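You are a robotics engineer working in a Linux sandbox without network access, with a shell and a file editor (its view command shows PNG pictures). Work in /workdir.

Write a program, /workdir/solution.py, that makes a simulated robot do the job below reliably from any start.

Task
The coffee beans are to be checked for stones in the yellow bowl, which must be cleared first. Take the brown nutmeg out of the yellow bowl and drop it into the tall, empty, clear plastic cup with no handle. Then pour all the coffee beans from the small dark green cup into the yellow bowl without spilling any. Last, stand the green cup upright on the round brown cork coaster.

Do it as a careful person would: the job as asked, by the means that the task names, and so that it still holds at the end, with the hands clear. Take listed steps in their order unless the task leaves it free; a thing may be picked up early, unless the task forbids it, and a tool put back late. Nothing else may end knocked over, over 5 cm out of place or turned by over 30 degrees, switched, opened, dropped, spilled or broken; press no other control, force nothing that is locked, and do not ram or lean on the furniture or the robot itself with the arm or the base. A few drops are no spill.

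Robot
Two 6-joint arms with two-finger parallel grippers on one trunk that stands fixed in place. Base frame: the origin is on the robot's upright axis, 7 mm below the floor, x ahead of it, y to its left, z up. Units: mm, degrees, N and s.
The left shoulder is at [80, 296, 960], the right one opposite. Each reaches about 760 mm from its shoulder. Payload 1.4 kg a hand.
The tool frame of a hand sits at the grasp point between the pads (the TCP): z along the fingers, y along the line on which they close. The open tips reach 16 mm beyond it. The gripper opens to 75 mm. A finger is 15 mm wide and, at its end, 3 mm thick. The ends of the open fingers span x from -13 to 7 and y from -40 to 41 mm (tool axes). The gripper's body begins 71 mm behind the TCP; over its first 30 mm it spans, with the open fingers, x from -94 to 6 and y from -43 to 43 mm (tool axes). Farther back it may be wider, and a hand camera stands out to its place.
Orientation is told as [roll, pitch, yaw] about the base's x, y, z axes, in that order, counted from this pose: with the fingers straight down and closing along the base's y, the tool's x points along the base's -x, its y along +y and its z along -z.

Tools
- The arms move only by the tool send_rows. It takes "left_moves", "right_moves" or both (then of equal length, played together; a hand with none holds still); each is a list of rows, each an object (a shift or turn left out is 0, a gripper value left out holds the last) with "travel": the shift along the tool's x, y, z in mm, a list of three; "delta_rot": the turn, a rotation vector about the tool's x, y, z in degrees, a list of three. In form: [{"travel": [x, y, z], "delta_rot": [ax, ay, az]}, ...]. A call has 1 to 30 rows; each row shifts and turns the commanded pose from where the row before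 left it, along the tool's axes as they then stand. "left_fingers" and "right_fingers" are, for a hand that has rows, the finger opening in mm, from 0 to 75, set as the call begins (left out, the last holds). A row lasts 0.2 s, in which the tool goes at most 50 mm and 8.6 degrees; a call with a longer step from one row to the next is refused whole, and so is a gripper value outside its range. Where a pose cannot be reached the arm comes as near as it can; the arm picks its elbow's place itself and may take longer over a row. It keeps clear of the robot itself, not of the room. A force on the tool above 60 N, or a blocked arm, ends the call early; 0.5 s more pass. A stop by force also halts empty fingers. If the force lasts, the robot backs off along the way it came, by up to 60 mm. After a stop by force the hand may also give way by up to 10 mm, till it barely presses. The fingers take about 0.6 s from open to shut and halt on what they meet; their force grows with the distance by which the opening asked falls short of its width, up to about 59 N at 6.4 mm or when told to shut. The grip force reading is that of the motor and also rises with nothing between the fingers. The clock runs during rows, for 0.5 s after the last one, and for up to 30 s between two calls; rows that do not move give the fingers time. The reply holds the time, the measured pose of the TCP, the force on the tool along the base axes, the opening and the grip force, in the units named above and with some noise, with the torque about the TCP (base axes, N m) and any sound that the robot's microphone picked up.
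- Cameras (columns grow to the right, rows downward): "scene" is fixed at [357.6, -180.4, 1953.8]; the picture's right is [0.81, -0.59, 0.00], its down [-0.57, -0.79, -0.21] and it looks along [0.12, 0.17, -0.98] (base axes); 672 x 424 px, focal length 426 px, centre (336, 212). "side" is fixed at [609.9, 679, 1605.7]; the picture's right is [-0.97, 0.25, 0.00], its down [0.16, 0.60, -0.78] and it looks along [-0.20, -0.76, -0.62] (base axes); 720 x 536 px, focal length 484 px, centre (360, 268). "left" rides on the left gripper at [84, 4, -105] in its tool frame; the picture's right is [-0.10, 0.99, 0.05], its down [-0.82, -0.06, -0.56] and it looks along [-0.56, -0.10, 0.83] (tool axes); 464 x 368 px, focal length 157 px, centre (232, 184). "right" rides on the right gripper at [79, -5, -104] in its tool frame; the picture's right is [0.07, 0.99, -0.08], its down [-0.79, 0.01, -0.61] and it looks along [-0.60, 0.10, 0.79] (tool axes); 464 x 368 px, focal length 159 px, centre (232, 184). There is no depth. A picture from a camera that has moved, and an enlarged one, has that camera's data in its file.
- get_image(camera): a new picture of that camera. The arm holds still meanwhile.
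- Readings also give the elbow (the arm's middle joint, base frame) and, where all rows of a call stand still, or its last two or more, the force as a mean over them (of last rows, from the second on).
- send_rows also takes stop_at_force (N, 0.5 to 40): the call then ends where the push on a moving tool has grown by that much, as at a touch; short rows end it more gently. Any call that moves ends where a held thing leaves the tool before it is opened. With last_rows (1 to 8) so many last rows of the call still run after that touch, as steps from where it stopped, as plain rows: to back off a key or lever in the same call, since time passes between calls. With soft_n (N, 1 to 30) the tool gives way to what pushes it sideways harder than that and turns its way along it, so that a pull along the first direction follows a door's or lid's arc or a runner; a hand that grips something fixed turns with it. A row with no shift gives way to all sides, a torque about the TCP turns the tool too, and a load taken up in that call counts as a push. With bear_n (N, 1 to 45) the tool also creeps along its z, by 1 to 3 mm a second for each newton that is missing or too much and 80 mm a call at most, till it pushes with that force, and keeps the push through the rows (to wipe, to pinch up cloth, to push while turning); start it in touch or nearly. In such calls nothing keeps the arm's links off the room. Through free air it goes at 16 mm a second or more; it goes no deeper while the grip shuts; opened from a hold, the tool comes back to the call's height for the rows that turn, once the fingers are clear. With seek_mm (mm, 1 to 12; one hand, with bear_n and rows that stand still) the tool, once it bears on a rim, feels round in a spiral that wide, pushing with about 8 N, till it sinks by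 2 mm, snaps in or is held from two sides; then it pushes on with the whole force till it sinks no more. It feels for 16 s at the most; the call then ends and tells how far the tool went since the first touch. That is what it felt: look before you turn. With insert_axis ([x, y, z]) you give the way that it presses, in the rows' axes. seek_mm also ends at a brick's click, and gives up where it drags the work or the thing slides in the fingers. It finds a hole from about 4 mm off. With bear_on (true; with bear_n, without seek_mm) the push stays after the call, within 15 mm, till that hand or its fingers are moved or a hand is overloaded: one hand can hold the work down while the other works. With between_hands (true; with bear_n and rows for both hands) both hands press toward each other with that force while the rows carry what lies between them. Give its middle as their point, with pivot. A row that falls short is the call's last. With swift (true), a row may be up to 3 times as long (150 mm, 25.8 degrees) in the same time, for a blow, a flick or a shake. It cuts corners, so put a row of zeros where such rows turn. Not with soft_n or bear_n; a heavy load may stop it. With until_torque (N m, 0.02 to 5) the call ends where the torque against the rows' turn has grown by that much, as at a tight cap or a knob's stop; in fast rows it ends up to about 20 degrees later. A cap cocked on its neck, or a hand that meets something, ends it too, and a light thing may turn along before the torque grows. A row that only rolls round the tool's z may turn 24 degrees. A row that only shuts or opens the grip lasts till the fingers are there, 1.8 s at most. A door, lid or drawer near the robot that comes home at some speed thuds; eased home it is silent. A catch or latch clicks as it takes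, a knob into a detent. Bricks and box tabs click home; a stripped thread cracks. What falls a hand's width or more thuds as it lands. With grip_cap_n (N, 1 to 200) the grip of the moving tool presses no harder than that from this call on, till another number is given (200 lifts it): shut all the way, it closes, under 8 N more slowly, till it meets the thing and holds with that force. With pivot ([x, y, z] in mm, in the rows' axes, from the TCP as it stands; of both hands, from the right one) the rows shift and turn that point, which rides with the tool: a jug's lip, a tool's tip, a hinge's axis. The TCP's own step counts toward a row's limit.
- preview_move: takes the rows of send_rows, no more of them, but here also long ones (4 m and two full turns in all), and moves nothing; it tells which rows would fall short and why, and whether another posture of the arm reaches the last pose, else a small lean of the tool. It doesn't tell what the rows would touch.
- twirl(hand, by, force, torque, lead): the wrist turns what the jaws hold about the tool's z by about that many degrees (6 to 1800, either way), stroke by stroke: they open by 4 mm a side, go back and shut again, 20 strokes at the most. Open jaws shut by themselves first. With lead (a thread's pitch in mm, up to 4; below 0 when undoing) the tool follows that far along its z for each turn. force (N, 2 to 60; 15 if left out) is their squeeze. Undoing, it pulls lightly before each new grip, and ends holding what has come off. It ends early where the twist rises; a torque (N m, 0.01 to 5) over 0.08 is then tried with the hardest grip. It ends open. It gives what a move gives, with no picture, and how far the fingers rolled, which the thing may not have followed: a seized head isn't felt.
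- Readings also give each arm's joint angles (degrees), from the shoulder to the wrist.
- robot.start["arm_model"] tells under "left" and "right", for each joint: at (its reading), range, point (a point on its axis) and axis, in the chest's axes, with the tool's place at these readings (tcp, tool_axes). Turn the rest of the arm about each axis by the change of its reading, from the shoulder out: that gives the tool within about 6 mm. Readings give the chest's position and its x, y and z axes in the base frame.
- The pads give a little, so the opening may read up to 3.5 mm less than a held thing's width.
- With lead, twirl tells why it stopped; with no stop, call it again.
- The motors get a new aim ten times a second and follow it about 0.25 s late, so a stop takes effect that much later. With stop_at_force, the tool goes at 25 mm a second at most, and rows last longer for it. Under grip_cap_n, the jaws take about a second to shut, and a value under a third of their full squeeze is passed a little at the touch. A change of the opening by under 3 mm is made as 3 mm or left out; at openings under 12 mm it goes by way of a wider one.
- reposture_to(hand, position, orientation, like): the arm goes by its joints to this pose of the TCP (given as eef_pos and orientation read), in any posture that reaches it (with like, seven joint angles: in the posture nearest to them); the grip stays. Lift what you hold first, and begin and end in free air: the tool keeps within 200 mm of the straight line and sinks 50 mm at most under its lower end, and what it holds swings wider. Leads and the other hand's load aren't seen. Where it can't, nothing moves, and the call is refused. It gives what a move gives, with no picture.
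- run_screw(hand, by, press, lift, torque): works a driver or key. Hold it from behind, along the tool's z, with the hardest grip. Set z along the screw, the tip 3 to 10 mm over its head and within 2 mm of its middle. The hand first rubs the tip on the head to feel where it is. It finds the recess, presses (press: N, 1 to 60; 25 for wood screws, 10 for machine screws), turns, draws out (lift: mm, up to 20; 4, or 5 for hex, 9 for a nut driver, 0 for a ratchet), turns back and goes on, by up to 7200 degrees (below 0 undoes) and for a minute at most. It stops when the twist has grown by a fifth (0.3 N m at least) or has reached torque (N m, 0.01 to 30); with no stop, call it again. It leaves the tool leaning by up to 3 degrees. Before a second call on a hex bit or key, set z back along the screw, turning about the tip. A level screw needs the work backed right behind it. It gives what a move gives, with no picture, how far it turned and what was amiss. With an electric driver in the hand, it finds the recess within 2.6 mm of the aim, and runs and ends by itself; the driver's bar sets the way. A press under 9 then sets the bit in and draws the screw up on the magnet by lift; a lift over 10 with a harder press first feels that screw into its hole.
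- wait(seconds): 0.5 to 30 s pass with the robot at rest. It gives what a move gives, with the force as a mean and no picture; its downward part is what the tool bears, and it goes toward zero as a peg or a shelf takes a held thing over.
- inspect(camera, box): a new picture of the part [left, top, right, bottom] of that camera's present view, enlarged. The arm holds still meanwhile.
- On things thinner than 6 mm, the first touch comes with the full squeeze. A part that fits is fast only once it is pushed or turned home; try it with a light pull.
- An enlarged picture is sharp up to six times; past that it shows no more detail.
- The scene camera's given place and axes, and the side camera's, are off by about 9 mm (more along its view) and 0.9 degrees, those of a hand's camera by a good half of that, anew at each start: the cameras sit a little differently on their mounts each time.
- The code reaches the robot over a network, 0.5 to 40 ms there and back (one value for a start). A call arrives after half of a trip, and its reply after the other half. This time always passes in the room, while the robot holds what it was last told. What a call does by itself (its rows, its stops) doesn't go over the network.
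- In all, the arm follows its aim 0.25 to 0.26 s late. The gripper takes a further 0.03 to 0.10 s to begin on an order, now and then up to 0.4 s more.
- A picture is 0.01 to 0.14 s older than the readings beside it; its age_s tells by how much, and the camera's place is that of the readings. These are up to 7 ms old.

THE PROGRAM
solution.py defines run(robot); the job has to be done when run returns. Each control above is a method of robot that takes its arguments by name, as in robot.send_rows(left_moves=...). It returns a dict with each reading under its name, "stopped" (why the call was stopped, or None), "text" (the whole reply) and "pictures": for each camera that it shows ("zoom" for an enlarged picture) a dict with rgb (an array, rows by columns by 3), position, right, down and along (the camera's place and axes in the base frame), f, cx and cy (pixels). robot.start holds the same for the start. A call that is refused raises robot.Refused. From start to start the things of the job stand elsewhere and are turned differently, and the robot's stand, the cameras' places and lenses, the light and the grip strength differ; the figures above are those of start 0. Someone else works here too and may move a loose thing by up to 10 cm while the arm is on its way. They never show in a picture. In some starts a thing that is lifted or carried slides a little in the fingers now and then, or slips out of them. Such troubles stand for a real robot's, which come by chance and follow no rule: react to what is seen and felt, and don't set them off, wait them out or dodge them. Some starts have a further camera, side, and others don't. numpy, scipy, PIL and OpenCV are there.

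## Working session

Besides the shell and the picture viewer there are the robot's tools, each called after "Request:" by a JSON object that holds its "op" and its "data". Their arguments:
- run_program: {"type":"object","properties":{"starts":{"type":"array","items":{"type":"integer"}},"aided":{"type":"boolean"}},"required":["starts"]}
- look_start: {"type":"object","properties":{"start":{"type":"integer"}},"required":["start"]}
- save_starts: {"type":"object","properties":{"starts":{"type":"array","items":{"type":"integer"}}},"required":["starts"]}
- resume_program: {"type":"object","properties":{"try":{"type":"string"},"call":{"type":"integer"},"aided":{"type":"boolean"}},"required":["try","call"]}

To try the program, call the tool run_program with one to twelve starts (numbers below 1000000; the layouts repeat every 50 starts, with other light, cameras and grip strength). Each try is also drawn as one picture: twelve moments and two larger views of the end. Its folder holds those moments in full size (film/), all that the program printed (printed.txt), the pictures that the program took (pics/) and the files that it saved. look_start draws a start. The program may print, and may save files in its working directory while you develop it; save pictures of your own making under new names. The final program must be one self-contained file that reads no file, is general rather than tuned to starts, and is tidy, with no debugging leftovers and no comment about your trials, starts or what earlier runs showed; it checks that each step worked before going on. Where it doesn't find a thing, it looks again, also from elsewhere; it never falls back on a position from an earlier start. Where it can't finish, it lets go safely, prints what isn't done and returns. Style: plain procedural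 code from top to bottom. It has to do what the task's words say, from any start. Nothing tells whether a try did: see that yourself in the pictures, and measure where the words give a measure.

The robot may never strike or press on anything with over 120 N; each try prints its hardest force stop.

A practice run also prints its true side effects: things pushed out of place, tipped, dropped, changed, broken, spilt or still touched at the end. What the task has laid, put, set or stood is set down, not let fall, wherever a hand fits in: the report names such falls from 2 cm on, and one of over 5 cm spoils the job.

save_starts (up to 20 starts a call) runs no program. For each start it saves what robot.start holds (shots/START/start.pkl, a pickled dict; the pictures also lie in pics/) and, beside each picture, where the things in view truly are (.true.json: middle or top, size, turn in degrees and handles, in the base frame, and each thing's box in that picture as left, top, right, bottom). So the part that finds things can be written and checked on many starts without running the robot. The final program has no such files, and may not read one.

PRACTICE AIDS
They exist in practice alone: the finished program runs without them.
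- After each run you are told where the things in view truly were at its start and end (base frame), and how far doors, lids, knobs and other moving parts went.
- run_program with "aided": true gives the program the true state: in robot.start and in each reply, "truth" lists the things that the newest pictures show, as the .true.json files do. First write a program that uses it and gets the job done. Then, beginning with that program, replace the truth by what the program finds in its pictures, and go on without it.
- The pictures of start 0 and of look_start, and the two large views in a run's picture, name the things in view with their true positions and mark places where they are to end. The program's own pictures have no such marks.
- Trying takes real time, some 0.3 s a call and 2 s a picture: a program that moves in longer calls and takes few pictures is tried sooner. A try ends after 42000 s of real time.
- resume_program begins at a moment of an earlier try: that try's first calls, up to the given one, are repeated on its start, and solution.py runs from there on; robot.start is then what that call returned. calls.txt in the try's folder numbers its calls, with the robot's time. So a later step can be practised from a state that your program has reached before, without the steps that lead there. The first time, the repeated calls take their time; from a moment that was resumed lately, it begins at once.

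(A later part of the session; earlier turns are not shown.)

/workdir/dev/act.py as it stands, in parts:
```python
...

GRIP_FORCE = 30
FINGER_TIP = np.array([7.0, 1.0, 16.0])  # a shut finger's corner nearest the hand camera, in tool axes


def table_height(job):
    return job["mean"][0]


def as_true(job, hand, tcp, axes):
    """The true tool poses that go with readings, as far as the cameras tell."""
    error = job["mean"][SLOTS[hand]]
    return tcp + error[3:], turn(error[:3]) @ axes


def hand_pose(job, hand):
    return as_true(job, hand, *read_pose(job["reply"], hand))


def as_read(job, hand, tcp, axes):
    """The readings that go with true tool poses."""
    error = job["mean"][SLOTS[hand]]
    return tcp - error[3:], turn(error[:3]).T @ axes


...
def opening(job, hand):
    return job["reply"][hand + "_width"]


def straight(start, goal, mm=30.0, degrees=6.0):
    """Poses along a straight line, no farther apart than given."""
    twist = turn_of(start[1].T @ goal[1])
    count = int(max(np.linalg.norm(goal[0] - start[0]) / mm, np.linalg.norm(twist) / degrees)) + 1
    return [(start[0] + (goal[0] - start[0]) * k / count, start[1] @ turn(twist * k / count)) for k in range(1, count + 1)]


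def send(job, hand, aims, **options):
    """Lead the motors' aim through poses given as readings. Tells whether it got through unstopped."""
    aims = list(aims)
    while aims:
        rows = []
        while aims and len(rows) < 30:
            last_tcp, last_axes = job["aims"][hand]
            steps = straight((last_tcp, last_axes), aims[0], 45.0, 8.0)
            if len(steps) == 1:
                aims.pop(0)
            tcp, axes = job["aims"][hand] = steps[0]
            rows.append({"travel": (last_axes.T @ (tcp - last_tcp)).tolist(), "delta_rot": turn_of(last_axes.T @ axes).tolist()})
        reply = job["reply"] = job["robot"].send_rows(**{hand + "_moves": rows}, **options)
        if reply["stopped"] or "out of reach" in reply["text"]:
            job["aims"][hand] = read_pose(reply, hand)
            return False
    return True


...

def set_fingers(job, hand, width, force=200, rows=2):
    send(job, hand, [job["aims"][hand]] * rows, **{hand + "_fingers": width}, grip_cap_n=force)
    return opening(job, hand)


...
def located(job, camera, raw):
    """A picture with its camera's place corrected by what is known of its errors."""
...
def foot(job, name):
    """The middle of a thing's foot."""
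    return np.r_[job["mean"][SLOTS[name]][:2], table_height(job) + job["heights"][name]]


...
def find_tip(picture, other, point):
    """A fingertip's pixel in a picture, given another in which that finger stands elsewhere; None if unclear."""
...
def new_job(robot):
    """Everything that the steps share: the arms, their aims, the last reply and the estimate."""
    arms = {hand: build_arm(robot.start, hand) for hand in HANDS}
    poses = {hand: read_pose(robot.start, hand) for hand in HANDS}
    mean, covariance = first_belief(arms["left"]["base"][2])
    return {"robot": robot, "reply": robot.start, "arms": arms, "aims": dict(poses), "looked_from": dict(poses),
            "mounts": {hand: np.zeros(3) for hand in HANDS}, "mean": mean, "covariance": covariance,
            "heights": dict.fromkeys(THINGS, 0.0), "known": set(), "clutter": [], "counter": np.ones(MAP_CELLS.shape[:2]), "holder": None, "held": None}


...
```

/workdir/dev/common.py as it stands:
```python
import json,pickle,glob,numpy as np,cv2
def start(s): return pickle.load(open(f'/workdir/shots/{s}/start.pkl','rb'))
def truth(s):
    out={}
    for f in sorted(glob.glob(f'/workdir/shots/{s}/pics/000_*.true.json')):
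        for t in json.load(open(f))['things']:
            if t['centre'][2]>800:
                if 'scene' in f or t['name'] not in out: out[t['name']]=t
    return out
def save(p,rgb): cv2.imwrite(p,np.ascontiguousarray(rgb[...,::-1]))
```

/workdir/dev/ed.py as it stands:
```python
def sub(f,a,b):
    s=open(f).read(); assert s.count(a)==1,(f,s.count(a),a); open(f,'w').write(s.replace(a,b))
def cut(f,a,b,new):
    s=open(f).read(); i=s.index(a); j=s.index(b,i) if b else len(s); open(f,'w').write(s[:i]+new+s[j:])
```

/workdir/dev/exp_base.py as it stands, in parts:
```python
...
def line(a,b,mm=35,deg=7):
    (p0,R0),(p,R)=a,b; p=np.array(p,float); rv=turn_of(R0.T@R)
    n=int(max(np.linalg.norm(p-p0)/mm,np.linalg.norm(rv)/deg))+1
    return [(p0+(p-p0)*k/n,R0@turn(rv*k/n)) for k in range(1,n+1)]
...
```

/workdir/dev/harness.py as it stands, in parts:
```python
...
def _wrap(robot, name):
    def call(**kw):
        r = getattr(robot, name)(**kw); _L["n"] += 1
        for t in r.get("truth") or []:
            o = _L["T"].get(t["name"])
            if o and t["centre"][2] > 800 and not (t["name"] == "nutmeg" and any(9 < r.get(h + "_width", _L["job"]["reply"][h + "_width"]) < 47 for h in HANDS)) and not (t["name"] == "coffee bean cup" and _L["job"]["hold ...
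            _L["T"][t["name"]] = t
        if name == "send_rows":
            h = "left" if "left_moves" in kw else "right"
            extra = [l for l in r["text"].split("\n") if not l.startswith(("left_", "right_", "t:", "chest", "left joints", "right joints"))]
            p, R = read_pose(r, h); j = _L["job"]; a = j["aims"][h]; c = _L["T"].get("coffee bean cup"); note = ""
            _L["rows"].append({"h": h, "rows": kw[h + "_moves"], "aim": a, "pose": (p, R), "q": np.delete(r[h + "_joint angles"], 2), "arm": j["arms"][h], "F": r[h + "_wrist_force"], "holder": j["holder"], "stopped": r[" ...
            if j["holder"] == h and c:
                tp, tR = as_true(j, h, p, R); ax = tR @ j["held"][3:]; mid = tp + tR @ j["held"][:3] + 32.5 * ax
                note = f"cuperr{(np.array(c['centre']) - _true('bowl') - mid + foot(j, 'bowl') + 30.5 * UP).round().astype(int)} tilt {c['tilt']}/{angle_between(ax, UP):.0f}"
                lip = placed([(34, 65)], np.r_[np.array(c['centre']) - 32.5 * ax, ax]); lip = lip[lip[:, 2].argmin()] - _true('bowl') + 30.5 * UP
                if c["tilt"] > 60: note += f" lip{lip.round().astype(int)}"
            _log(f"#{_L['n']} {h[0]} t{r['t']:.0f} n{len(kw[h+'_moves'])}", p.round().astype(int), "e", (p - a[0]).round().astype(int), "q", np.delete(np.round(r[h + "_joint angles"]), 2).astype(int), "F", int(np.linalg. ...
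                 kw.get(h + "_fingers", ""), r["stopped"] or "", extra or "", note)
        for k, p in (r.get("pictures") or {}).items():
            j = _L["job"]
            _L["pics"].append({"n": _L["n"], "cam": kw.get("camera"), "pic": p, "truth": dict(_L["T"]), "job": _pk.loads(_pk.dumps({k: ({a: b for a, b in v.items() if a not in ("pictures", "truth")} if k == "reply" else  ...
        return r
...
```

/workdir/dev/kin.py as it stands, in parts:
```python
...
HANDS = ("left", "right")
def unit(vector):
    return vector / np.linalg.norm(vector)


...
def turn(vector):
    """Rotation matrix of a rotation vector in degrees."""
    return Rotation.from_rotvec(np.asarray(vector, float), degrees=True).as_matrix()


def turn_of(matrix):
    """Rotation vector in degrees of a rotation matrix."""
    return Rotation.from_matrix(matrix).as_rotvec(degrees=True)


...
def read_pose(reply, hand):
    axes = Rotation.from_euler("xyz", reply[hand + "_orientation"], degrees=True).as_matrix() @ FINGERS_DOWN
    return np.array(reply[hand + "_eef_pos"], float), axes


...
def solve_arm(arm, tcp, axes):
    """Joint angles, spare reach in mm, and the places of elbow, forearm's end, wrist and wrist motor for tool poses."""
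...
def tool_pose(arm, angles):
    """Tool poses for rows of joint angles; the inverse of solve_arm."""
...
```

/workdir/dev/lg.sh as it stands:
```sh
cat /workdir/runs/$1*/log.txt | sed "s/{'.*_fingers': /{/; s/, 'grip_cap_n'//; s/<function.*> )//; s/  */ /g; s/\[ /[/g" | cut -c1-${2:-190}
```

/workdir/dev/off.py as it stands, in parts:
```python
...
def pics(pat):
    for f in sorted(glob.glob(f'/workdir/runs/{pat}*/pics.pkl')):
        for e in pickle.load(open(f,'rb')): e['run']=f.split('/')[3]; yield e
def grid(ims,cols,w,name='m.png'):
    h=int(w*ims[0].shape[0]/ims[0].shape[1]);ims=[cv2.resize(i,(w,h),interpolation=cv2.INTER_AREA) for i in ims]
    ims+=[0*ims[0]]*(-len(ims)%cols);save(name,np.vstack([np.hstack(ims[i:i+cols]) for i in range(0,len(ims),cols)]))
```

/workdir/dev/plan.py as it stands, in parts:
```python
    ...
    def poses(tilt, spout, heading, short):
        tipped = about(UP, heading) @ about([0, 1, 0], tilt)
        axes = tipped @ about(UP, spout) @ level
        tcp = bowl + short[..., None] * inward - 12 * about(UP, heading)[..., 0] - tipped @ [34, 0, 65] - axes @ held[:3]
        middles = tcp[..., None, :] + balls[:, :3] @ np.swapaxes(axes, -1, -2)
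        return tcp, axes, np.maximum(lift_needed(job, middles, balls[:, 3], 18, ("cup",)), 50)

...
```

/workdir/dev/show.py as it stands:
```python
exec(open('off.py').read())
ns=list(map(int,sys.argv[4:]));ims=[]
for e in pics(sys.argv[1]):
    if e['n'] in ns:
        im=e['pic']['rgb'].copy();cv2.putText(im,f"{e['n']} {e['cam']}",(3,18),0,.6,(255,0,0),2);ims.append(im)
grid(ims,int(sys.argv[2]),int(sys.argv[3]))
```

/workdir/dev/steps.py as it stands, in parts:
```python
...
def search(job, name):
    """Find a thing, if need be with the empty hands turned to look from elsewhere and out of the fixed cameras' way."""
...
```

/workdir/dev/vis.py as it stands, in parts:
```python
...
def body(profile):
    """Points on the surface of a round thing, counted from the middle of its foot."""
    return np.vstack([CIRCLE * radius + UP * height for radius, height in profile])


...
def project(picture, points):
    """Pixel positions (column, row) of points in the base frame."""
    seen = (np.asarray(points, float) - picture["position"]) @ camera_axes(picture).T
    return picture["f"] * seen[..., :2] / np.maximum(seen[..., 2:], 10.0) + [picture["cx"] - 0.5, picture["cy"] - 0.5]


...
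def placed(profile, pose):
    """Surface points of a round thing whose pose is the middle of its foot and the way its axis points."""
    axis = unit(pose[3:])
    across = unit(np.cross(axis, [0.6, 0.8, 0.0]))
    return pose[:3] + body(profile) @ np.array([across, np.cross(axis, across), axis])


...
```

```bash
cd /workdir/dev; cat > an.py <<'E'
import sys,glob,re,numpy as np
for d in sorted(glob.glob('/workdir/runs/'+sys.argv[1]+'*')):
    L=open(d+'/log.txt').read().split('\n');out=[]
    for i,l in enumerate(L):
        nxt=next((m for m in L[i:] if m.startswith('#')),'#end').split()[0]
        if '!! moved' in l:
            v=np.array(re.findall(r'-?\d+\.\d',l),float);st=next((m.split()[1] for m in L[i:] if '==' in m and m.split()[1] in('take_nutmeg','drop_nutmeg','take_cup','pour','set_cup_down','travel')),'')
            if not('nutmeg [' in l and st in('travel','drop_nutmeg') and np.linalg.norm(v[3:]-v[:3])>100): out.append(f"{nxt} {st}:{l.split('[')[0].split()[-1] if 'shaker' not in l else 'shaker'}{(v[3:]-v[:3]).astype(int).tolist()}".replace(', ',','))
        elif re.search(r'-> (False|None)',l) and not re.search('choose_|calibrate',l): out.append(nxt+' '+l.split()[1]+l.split()[2][:14]+'=F')
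        elif re.search('Error|out of reach|stop|block|slip|left the|leaves',l) and 'choose_' not in l: out.append(nxt+' '+l[-90:])
    print(d.split('start')[-1],'|','; '.join(out)[:int(sys.argv[2]) if len(sys.argv)>2 else 600])
E
python3 an.py 017; cat > fr.py <<'E'
exec(open('off.py').read())
def data(pat):
  out=[]
  for f in sorted(glob.glob(f'/workdir/runs/{pat}*/rows.pkl')):
    last={}
    for e in pickle.load(open(f,'rb')):
        tcp,axes=e['aim'];P=[(tcp,axes)]
        for r in e['rows'][::-1]:
            axes=axes@turn(r['delta_rot']).T;tcp=tcp-axes@r['travel'];P.insert(0,(tcp,axes))
        Q=solve_arm(e['arm'],*map(np.array,zip(*P)))[0];q,spare,J=solve_arm(e['arm'],*e['pose'])
        out.append(dict(e,run=f.split('/')[3][-3:],Q=Q,qs=q,spare=spare,J=J,prev=last.get(e['h'])));last[e['h']]=e['q']
  return out
E
cat > fr2.py <<'E'
exec(open('fr.py').read())
D=data('017');im=np.full((600,1200,3),255,np.uint8);runs=sorted({e['run'] for e in D})
for j in range(6):
    ox,oy=200+400*(j%3),150+300*(j//3);cv2.line(im,(ox-190,oy),(ox+190,oy),(0,0,0));cv2.putText(im,f'J{j+1}',(ox-190,oy-120),0,.6,(0,0,0))
    for v in(-1,1): cv2.line(im,(ox-190,oy+v*60),(ox+190,oy+v*60),(200,200,200))
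    for e in D:
        Q=e['Q'][:,j];back=Q[-1]-Q[::-1];big=np.where(np.abs(back)>3)[0]
        if not len(big): continue
        s=np.sign(back[big[0]])
        if (back[:big[0]]*s).min()<-0.1: continue
        r=np.linalg.norm((e['J'][2]-e['arm']['base'])[:2]);lag=Q[-1]-e['q'][j]
        col=cv2.cvtColor(np.uint8([[[runs.index(e['run'])*17,255,220]]]),cv2.COLOR_HSV2RGB)[0,0].tolist()
        cv2.circle(im,(int(ox+s*r/3.2),int(oy-np.clip(lag,-2.4,2.4)*60)),2,col,-1 if e['h']=='left' else 1)
save('m.png',im)
print(np.percentile([e['qs']-e['q'] for e in D],[5,50,95],axis=0).round(2).tolist())
E
python3 fr2.py
```

```text
203 | #103 pour:bowl[5,5,0]
211 | #69 take_cup:cup[3,-4,0]
215 | 
222 | 
233 | #84 travel:bowl[-4,10,0]
236 | #48 take_cup:cup[5,6,0]; #58 approach(right,bowl,f)=F; #58 set_cup_down([512.=F
240 | #138 approach(left,coaster,=F; #138 set_cup_down()=F; #178 set_cup_down:coaster[3,0,0]
245 | 
247 | #25 take_nutmeg:bowl[2,2,0]; #111 set_cup_down:coaster[8,0,0]
249 | #50 take_nutmeg:nutmeg[5,2,0]; #50 take_nutmeg:bowl[5,2,0]; #51 take_nutmeg:bowl[2,-6,0]; #58 drop_nutmeg:shaker[-1,3,0]; #59 drop_nutmeg:shaker[-1,6,1]; #75 take_cup:cup[-3,-3,0]; #119 pour:bowl[1,4,0]; #121 pour:bowl[1,4,0]; #123 pour:bowl[3,2,0]; #174 set_cup_down:cup[-5,3,0]
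[[-0.07, -0.15, -0.14, -0.2, -0.09, -0.09], [0.0, -0.02, 0.05, -0.02, -0.0, -0.0], [0.07, 0.08, 0.29, 0.13, 0.09, 0.09]]
```

View /workdir/dev/m.png

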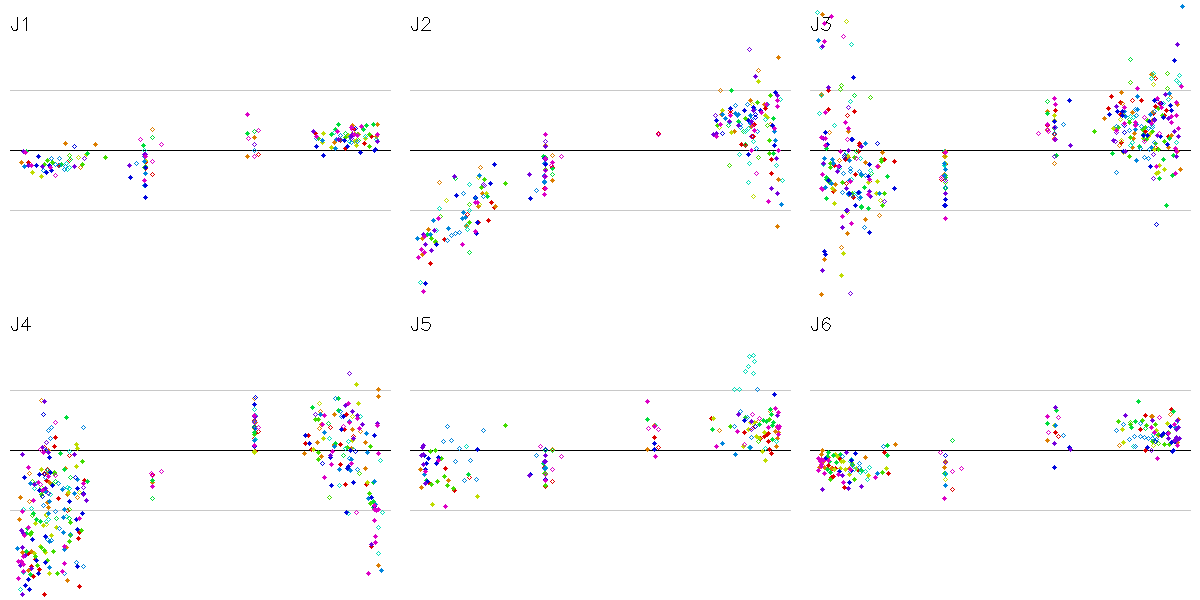

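```bash
cd /workdir/dev && cat > fr3.py <<'E'
exec(open('fr.py').read())
D=data(sys.argv[1])
for e in D:
    tcp,axes=tool_pose(e['arm'],e['Q']);J=solve_arm(e['arm'],tcp,axes)[2];b=e['arm']['base']
    rad=lambda p:np.linalg.norm((p-b)[:,:2],axis=1)/1000
    e['r']=rad(J[:,1])
    # lever: drop of the TCP per degree of each joint
    e['lev']=np.stack([tcp[:,2]-tool_pose(e['arm'],e['Q']+d)[0][:,2] for d in np.eye(6)],1)/17.45
    e['contact']=bool(e['holder'] and e['pose'][0][2]<945 and e['pose'][0][2]-e['aim'][0][2]>-3)
def pred(x):
    st={};out=[]
    for e in D:
        q=e['prev'] if e['prev'] is not None else e['Q'][0]
        d=x[:6]+np.outer(e['r'],[0,x[6],0,0,0,0]);b=np.outer(e['r'],[0,x[7],x[8],0,0,0])+e['lev']*([0,0,0,x[13],x[13],0]+(e['holder']==e['h'])*np.r_[0,x[9:13],0])
        for k in range(len(e['Q'])): q=np.clip(q,e['Q'][k]+b[k]-d[k],e['Q'][k]+b[k]+d[k])
        out.append(q)
    return np.array(out)
ok=np.array([not e['contact'] and np.ptp(e['Q'],axis=0).max()>0.05 for e in D]);M=np.array([e['q'] for e in D])
f=least_squares(lambda x:((pred(x)-M)[ok]).ravel(),np.r_[[.3]*6,1,.5,0,1,1,5,5,0],loss='soft_l1',f_scale=.3,max_nfev=15)
print(f.x.round(2).tolist());P=pred(f.x)
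tp=lambda q:np.array([tool_pose(e['arm'],a)[0][0] for e,a in zip(D,q)])
raw=(tp(M)-tp([e['Q'][-1] for e in D]));res=(tp(M)-tp(P));n=np.array([len(e['rows']) for e in D])
for nm,sel in(('all',ok),('long',ok&(n>8)),('mid',ok&(n>1)&(n<=8)),('one',ok&(n==1))):
    print(nm,sel.sum(),'raw',np.percentile(raw[sel,2],[0,5,50,95,100]),raw[sel].std(0),'res',np.percentile(res[sel,2],[0,5,50,95,100]),res[sel].std(0))
for r in sorted({e['run'] for e in D}):
    s=ok&np.array([e['run']==r and e['holder']==e['h'] for e in D]);print(r,res[s,2].mean().round(1),res[s,2].std().round(1),end=' | ')
E
python3 fr3.py 017; echo; sh lg.sh 017_start249 170 | sed -n '/^#4[5-9]/p;/^#5[0-9]/p;/^#11[4-9]/p;/^#12[0-5]/p'; sh lg.sh 017_start233 170 | sed -n '/^#8[1-4]/p'
```

```text
[0.23, 0.04, 0.42, 0.39, 0.35, 0.29, 1.73, 0.38, -0.22, 0.84, 0.45, 5.51, 3.17, 0.93]
all 553 raw [-32.4 -22.7  -2.3   7.2  16.4] [2.  1.9 9. ] res [-9.4 -3.1 -0.   4.6 14.3] [1.1 1.  2.5]
long 198 raw [-26.  -23.4  -3.    2.9   8.3] [2.1 2.  8.9] res [-6.8 -2.5  0.1  3.6  9.8] [1.1 1.  2. ]
mid 223 raw [-32.4 -22.6  -1.1   7.6  14.1] [1.8 1.7 9. ] res [-9.  -3.4  0.1  5.4 14.3] [1.  1.1 2.6]
one 132 raw [-31.2 -15.7  -0.8   8.3  16.4] [2.1 1.8 8.2] res [-9.4 -3.7 -0.2  4.5 12.5] [1.3 0.9 2.8]
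203 -0.1 2.5 | 211 -0.5 3.2 | 215 0.2 1.8 | 222 -0.5 1.8 | 233 -0.8 2.9 | 236 2.1 4.5 | 240 0.1 2.1 | 245 1.9 3.1 | 247 -0.4 2.5 | 249 1.2 3.7 | 
#45 r t46 n23 [584 -152 1012] e [0 -1 5] q [16 46 36 63 89 0] F 0 w 49.7 
#46 LOOK scene nutmeg(0.81)[-4.8 -3.7]x1.000 bowl(0.89)[-4.4 -3.1]x0.999 cup(0.96)[-4.9 -3.7]x0.991 z 875.8 err [-0.2 0.4 -0.1 1. 0.7 11.5] [7]
#47 LOOK right nutmeg(0.79)[0.9 2.3]x1.000 bowl(0.76)[0.4 2.2]x0.998 z 876.2 err [-0.3 3.8 -0.1 -7. -6.9 -1. ] [7]
#48 r t48 n4 [622 -133 929] e [2 -2 9] q [17 46 58 35 94 4] F 3 w 49.7 
#49 r t49 n4 [623 -133 904] e [2 -1 12] q [17 47 63 30 94 4] F 2 w 49.7 
#50 r t50 n1 [627 -131 904] e [7 -1 16] q [17 47 63 28 94 5] F 5 w 49.7 
#51 r t52 n5 [627 -129 903] e [7 2 16] q [18 47 64 27 94 5] F 3 w 24.0 0 
#52 r t54 n8 [611 -135 1019] e [1 -1 6] q [18 51 29 60 94 4] F 12 w 24.0 
#53 LOOK scene shaker(0.51)[2.4 7.1]x1.000 bowl(0.97)[-2. 3.]x0.998 z 876.5 err [-0.1 0.2 -0.1 1.6 2.9 10.9] [15]
#54 r t58 n15 [632 -348 1074] e [0 4 -4] q [-4 32 58 36 95 5] F 8 w 24.0 
#55 LOOK scene shaker(0.49)[0.7 7.1]x1.000 bowl(0.95)[-0.9 1.9]x0.998 z 876.6 err [-0.1 0.2 -0.1 1.5 3.1 10.8] [6]
#56 LOOK right z 876.6 err [-0.3 3.9 -0.3 -4.8 -9.2 -0.7] []
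#57 r t60 n1 [633 -348 1075] e [3 4 -7] q [-4 32 58 36 95 5] F 4 w 24.0 
#58 r t61 n5 [634 -349 1029] e [3 3 1] q [-4 29 72 22 95 5] F 2 w 24.0 
#59 r t63 n4 [634 -349 1029] e [3 2 1] q [-4 29 73 22 95 5] F 3 w 42.1 42.0 ['heard: thud'] 
#115 l t130 n17 [646 -110 1001] e [-2 3 1] q [31 63 32 28 87 113] F 6 w 65.9 cuperr[2 -3 -19] tilt 45/44
#116 LOOK scene bowl(0.95)[1.3 -3.7]x0.995 z 878.1 err [-0.5 -0.1 -0.1 -1.2 5.5 12.2] [5]
#117 LOOK left bowl(1.01)[1.5 -3.9]x0.996 z 878.1 err [1.1 4.9 0.4 -1.6 5.3 -15.2] [11]
#119 l t132 n2 [638 -110 988] e [-4 -3 -25] q [31 61 38 26 86 114] F 1 w 65.9 cuperr[3 -8 -3] tilt 42/43
#120 l t133 n1 [641 -106 1032] e [-3 -1 -2] q [31 62 29 32 86 114] F 17 w 65.9 cuperr[1 -8 -6] tilt 43/45
#121 l t133 n1 [640 -106 988] e [-3 -1 -31] q [31 62 36 28 86 115] F 10 w 65.9 cuperr[1 -13 -4] tilt 42/43
#122 l t134 n1 [642 -104 1028] e [-2 0 -6] q [30 62 30 32 86 115] F 6 w 65.9 cuperr[0 -15 -7] tilt 43/45
#123 l t136 n6 [647 -116 992] e [-1 1 -26] q [33 58 48 10 93 106] F 3 w 65.9 cuperr[8 -10 -1] tilt 57/58
#124 l t138 n6 [653 -124 1019] e [0 4 -9] q [34 61 38 13 99 89] F 15 w 65.9 cuperr[5 -12 -4] tilt 73/74 lip[6 5 93]
#125 l t140 n10 [649 -128 1004] e [0 4 -9] q [36 61 38 12 105 76] F 16 w 65.9 cuperr[5 -11 -3] tilt 83/84 lip[7 5 74]
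#81 l t98 n19 [584 -136 1009] e [-2 2 0] q [32 62 29 40 73 111] F 4 w 67.2 cuperr[-2 -2 -1] tilt 44/45
#83 LOOK scene coaster(0.98)[1.8 6.2]x0.928 z 880.7 err [0. 0.2 0.5 0.9 -3.3 -5.5] [3]
#84 l t105 n30 [298 172 935] e [2 -1 -5] q [34 25 90 82 97 -8] F 1 w 67.2 cuperr[15 -11 -6] tilt 30/30
```

```bash
cd /workdir/dev && python3 - <<'E'
from ed import *
cut('act.py','def send(','def set_fingers','''def motor_aim(job, hand, pose):
    """The aim that brings the tool to a reading: ahead of it by what friction holds back, above it by what the load pulls down."""
    arm = job["arms"][hand]
    angles, _, (_, cuff, _, _) = solve_arm(arm, *pose)
    job["leads"][hand] = np.clip(job["leads"][hand] + (angles - solve_arm(arm, *job["aims"][hand])[0]) / 0.1, -1, 1)
    job["aims"][hand] = pose
    reach = np.linalg.norm((cuff - arm["base"])[:2]) / 1000
    levers = np.degrees(tool_pose(arm, angles)[0] - tool_pose(arm, angles + np.eye(6))[0])[:, 2] / 1000
    sag = reach * ARM_SAG + levers * (HAND_SAG + CUP_SAG * (job["holder"] == hand))
    angles = angles + job["leads"][hand] * (FRICTION + reach * FRICTION_BY_REACH) - sag
    angles[2] = max(angles[2], arm["zero"][2] + 5)
    tcp, axes = tool_pose(arm, np.clip(angles, arm["range"][:, 0] + 0.5, arm["range"][:, 1] - 0.5))
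    return tcp[0], axes[0]


def send(job, hand, poses, **options):
    """Lead the tool through poses given as readings. Tells whether it got through unstopped."""
    rows = []
    for pose in poses:
        for tcp, axes in straight(job["sent"][hand], motor_aim(job, hand, pose), 48.0, 8.4):
            last_tcp, last_axes = job["sent"][hand]
            rows.append({"travel": (last_axes.T @ (tcp - last_tcp)).tolist(), "delta_rot": turn_of(last_axes.T @ axes).tolist()})
            job["sent"][hand] = tcp, axes
    for first in range(0, len(rows), 30):
        reply = job["reply"] = job["robot"].send_rows(**{hand + "_moves": rows[first:first + 30]}, **options)
        if reply["stopped"] or "out of reach" in reply["text"]:
            job["aims"][hand] = job["sent"][hand] = read_pose(reply, hand)
            return False
    return True


def follow(job, hand, poses):
    """Lead the tool through true poses."""
    return send(job, hand, [as_read(job, hand, *pose) for pose in poses])


def move(job, hand, tcp, axes, mm=10.0, within=3.5, corrections=3):
    """Go straight to a pose, by so many mm a row, and work off what is left. Tells whether the tool got there."""
    going = follow(job, hand, straight(as_true(job, hand, *job["aims"][hand]), (tcp, axes), mm))
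    outward = unit((tcp - job["arms"][hand]["base"]) * [1, 1, 0])
    stretched = np.clip(1.2 - solve_arm(job["arms"][hand], *job["aims"][hand])[1] / 40, 0, 1)
    offset = np.zeros(3)
    for _ in range(corrections):
        miss = tcp - hand_pose(job, hand)[0]
        miss -= stretched * (miss @ outward) * outward  # a stretched arm answers a small step outward with a jump in height
        if not going or np.linalg.norm(miss * [2, 2, 1]) < within:
            break
        offset = np.clip(offset + 0.7 * miss, -12, 12)
        going = follow(job, hand, [(tcp + offset, axes)])
    return going and np.linalg.norm(tcp - hand_pose(job, hand)[0]) < within + 9


''')
sub('act.py','''GRIP_FORCE = 30
''','''GRIP_FORCE = 30
FRICTION = np.array([0.22, 0.0, 0.4, 0.37, 0.33, 0.27])  # degrees by which each joint trails its aim
FRICTION_BY_REACH = np.array([0, 1.7, 0, 0, 0, 0])  # this and the sags: degrees for each metre of lever
ARM_SAG = np.array([0, 0.4, -0.2, 0, 0, 0])
HAND_SAG = np.array([0, 0, 0, 0.9, 0.9, 0])
CUP_SAG = np.array([0, 0.8, 0.45, 5.5, 3.2, 0])
''')
sub('act.py','''"aims": dict(poses), "looked_from": dict(poses),
''','''"aims": dict(poses), "sent": dict(poses),
            "leads": {hand: np.zeros(6) for hand in HANDS}, "looked_from": dict(poses),
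''')
sub('harness.py','"aim": a, ','"aim": j["sent"][h], "want": a, ')
exec(open('off.py').read())
for d in sorted(glob.glob('../runs/017*')):
    L=open(d+'/log.txt').read();e=pickle.load(open(d+'/pics.pkl','rb'))[-1]
    print(d[-3:],[(L.count(f'calibrate_mount ({h}) -> False'),e['job']['mounts'][h].round().tolist()) for h in HANDS])
E
python3 show.py 017_start249 6 210 $(grep -n "" ../runs/017_start249/calls.txt | grep inspect | sed -n 2,13p | sed 's/^[0-9]*: *\([0-9]*\).*/\1/' | tr '\n' ' ')
```

```text
203 [(0, [2.0, -2.0, 3.0]), (2, [2.0, -1.0, -1.0])]
211 [(1, [1.0, 2.0, 5.0]), (1, [-5.0, 1.0, 3.0])]
215 [(0, [2.0, 3.0, -2.0]), (0, [-1.0, 2.0, 4.0])]
222 [(0, [-0.0, -3.0, 11.0]), (0, [-3.0, 3.0, 1.0])]
233 [(1, [5.0, -5.0, -2.0]), (1, [-7.0, -0.0, 5.0])]
236 [(0, [1.0, -4.0, 4.0]), (0, [-5.0, 2.0, 4.0])]
240 [(0, [-4.0, 4.0, 6.0]), (0, [-1.0, -6.0, 6.0])]
245 [(0, [-1.0, -0.0, 7.0]), (0, [5.0, -1.0, 1.0])]
247 [(0, [2.0, -0.0, -3.0]), (0, [-2.0, -1.0, 1.0])]
249 [(1, [-3.0, -4.0, 11.0]), (5, [0.0, 0.0, 0.0])]
```

View /workdir/dev/m.png

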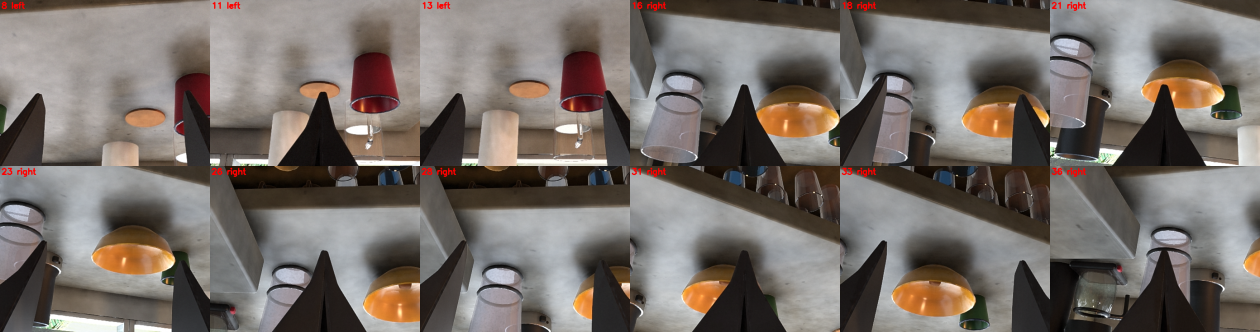

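```bash
cd /workdir/dev && cat > t10.py <<'E'
exec(open('off.py').read())
prev=None
for e in pics(sys.argv[1]):
    h=e['cam'];job=e['job']
    if h in HANDS and prev and prev['cam']==h and opening(prev['job'],h)<3 and opening(job,h)>70:
        sights=[]
        for x in (prev,e):
            j=x['job'];half=opening(j,h)/2;tcp,axes=hand_pose(j,h);p=located(j,h,x['pic'])
            sights+=[(p,tcp+axes@((FINGER_TIP+[0,half,0])*[1,s,1])) for s in((-1,1) if half>5 else(0,))]
        found=[find_tip(p,sights[0 if k else 1][0],t) for k,(p,t) in enumerate(sights)]
        txt=[None if f is None else ((f-project(p,t))/p['f']*1000).round().astype(int).tolist() for f,(p,t) in zip(found,sights)]
        if all(f is not None for f in found):
            fit=least_squares(lambda s:np.ravel([project(p,t-axes@s) for p,t in sights])-np.ravel(found),np.zeros(3));txt+=[fit.x.round(1).tolist(),round(np.abs(fit.fun).max()/p['f']*1000,1).item()]
        print(e['run'][-3:],e['n'],h[0],txt)
    prev=e
E
python3 t10.py '017_start2[04][39]'; python3 t10.py '017_start2[13][13]'
```

```text
203 8 l [[15, 19], [13, 20], [17, 23], [2.1, -1.6, 2.6], 2.3]
203 13 r [None, [13, 6], None]
203 18 r [[11, 6], None, [6, 8]]
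203 23 r [[10, 8], [14, 7], [4, 8], [1.7, -1.4, -1.1], 1.5]
249 8 l [[25, 29], [3, 30], None]
249 13 l [[24, 28], [3, 28], [47, 25], [-3.2, -4.3, 11.3], 1.8]
249 18 r [[16, -1], None, None]
249 23 r [[16, -1], None, None]
249 28 r [[17, 1], None, None]
249 33 r [None, [15, 4], [14, 0]]
249 38 r [None, [14, 1], [14, -2]]
211 8 l [[-17, 24], None, [-11, 25]]
211 13 l [[-17, 24], [-23, 24], [-12, 24], [0.6, 2.4, 4.9], 0.5]
211 18 r [[-6, -20], [-18, -23], None]
211 23 r [[-6, -19], [-18, -19], [3, -17], [-4.9, 1.5, 2.9], 1.0]
233 8 l [[41, 19], [51, 17], None]
233 13 l [[39, 21], [48, 18], [32, 24], [5.5, -5.2, -1.9], 1.8]
233 18 r [[10, -24], None, [26, -21]]
233 23 r [[8, -24], [-9, -25], [24, -20], [-6.8, -0.3, 5.2], 1.1]
```

```bash
cd /workdir/dev && cat > sel.py <<'E'
exec(open('off.py').read())
import re
def tagged(pat):
    """pictures with the name of the traced step that follows them"""
    for d in sorted(glob.glob(f'/workdir/runs/{pat}*')):
        L=open(d+'/log.txt').read().split('\n');done={};n=0
        for l in L:
            m=re.match(r'#(\d+)',l)
            if m: n=int(m[1])
            elif '==' in l: done.setdefault(l.split()[1],[]).append(n)
        for e in pics(d.split('/')[-1]): e['done']=done; yield e
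E
cat > t11.py <<'E'
exec(open('sel.py').read())
A=[];B=[]
def crop(p,pts):
    px=project(p,pts);c=(px.min(0)+px.max(0))/2;s=int(np.ptp(px,axis=0).max()*1.1)
    return cv2.resize(cv2.getRectSubPix(p['rgb'],(s,s),tuple(c)),(125,125),interpolation=cv2.INTER_AREA)
for e in tagged(sys.argv[1]):
    job=e['job'];h=job['holder']
    if e['n']==e['done']['nutmeg_in_shaker'][0]-1:
        p=located(job,e['cam'],e['pic']);A.append(crop(p,foot(job,'shaker')+body([(60,10)])))
    if h and e['n']==e['done']['pour'][-1]+1:
        p=located(job,h,e['pic']);tcp,axes=hand_pose(job,h);B.append((255*(crop(p,tcp+placed([(40,65)],job['held'])@axes.T)/255)**.6).astype(np.uint8))
grid(A+B,10,125)
E
python3 t11.py 017
```

```text
(no output)
```

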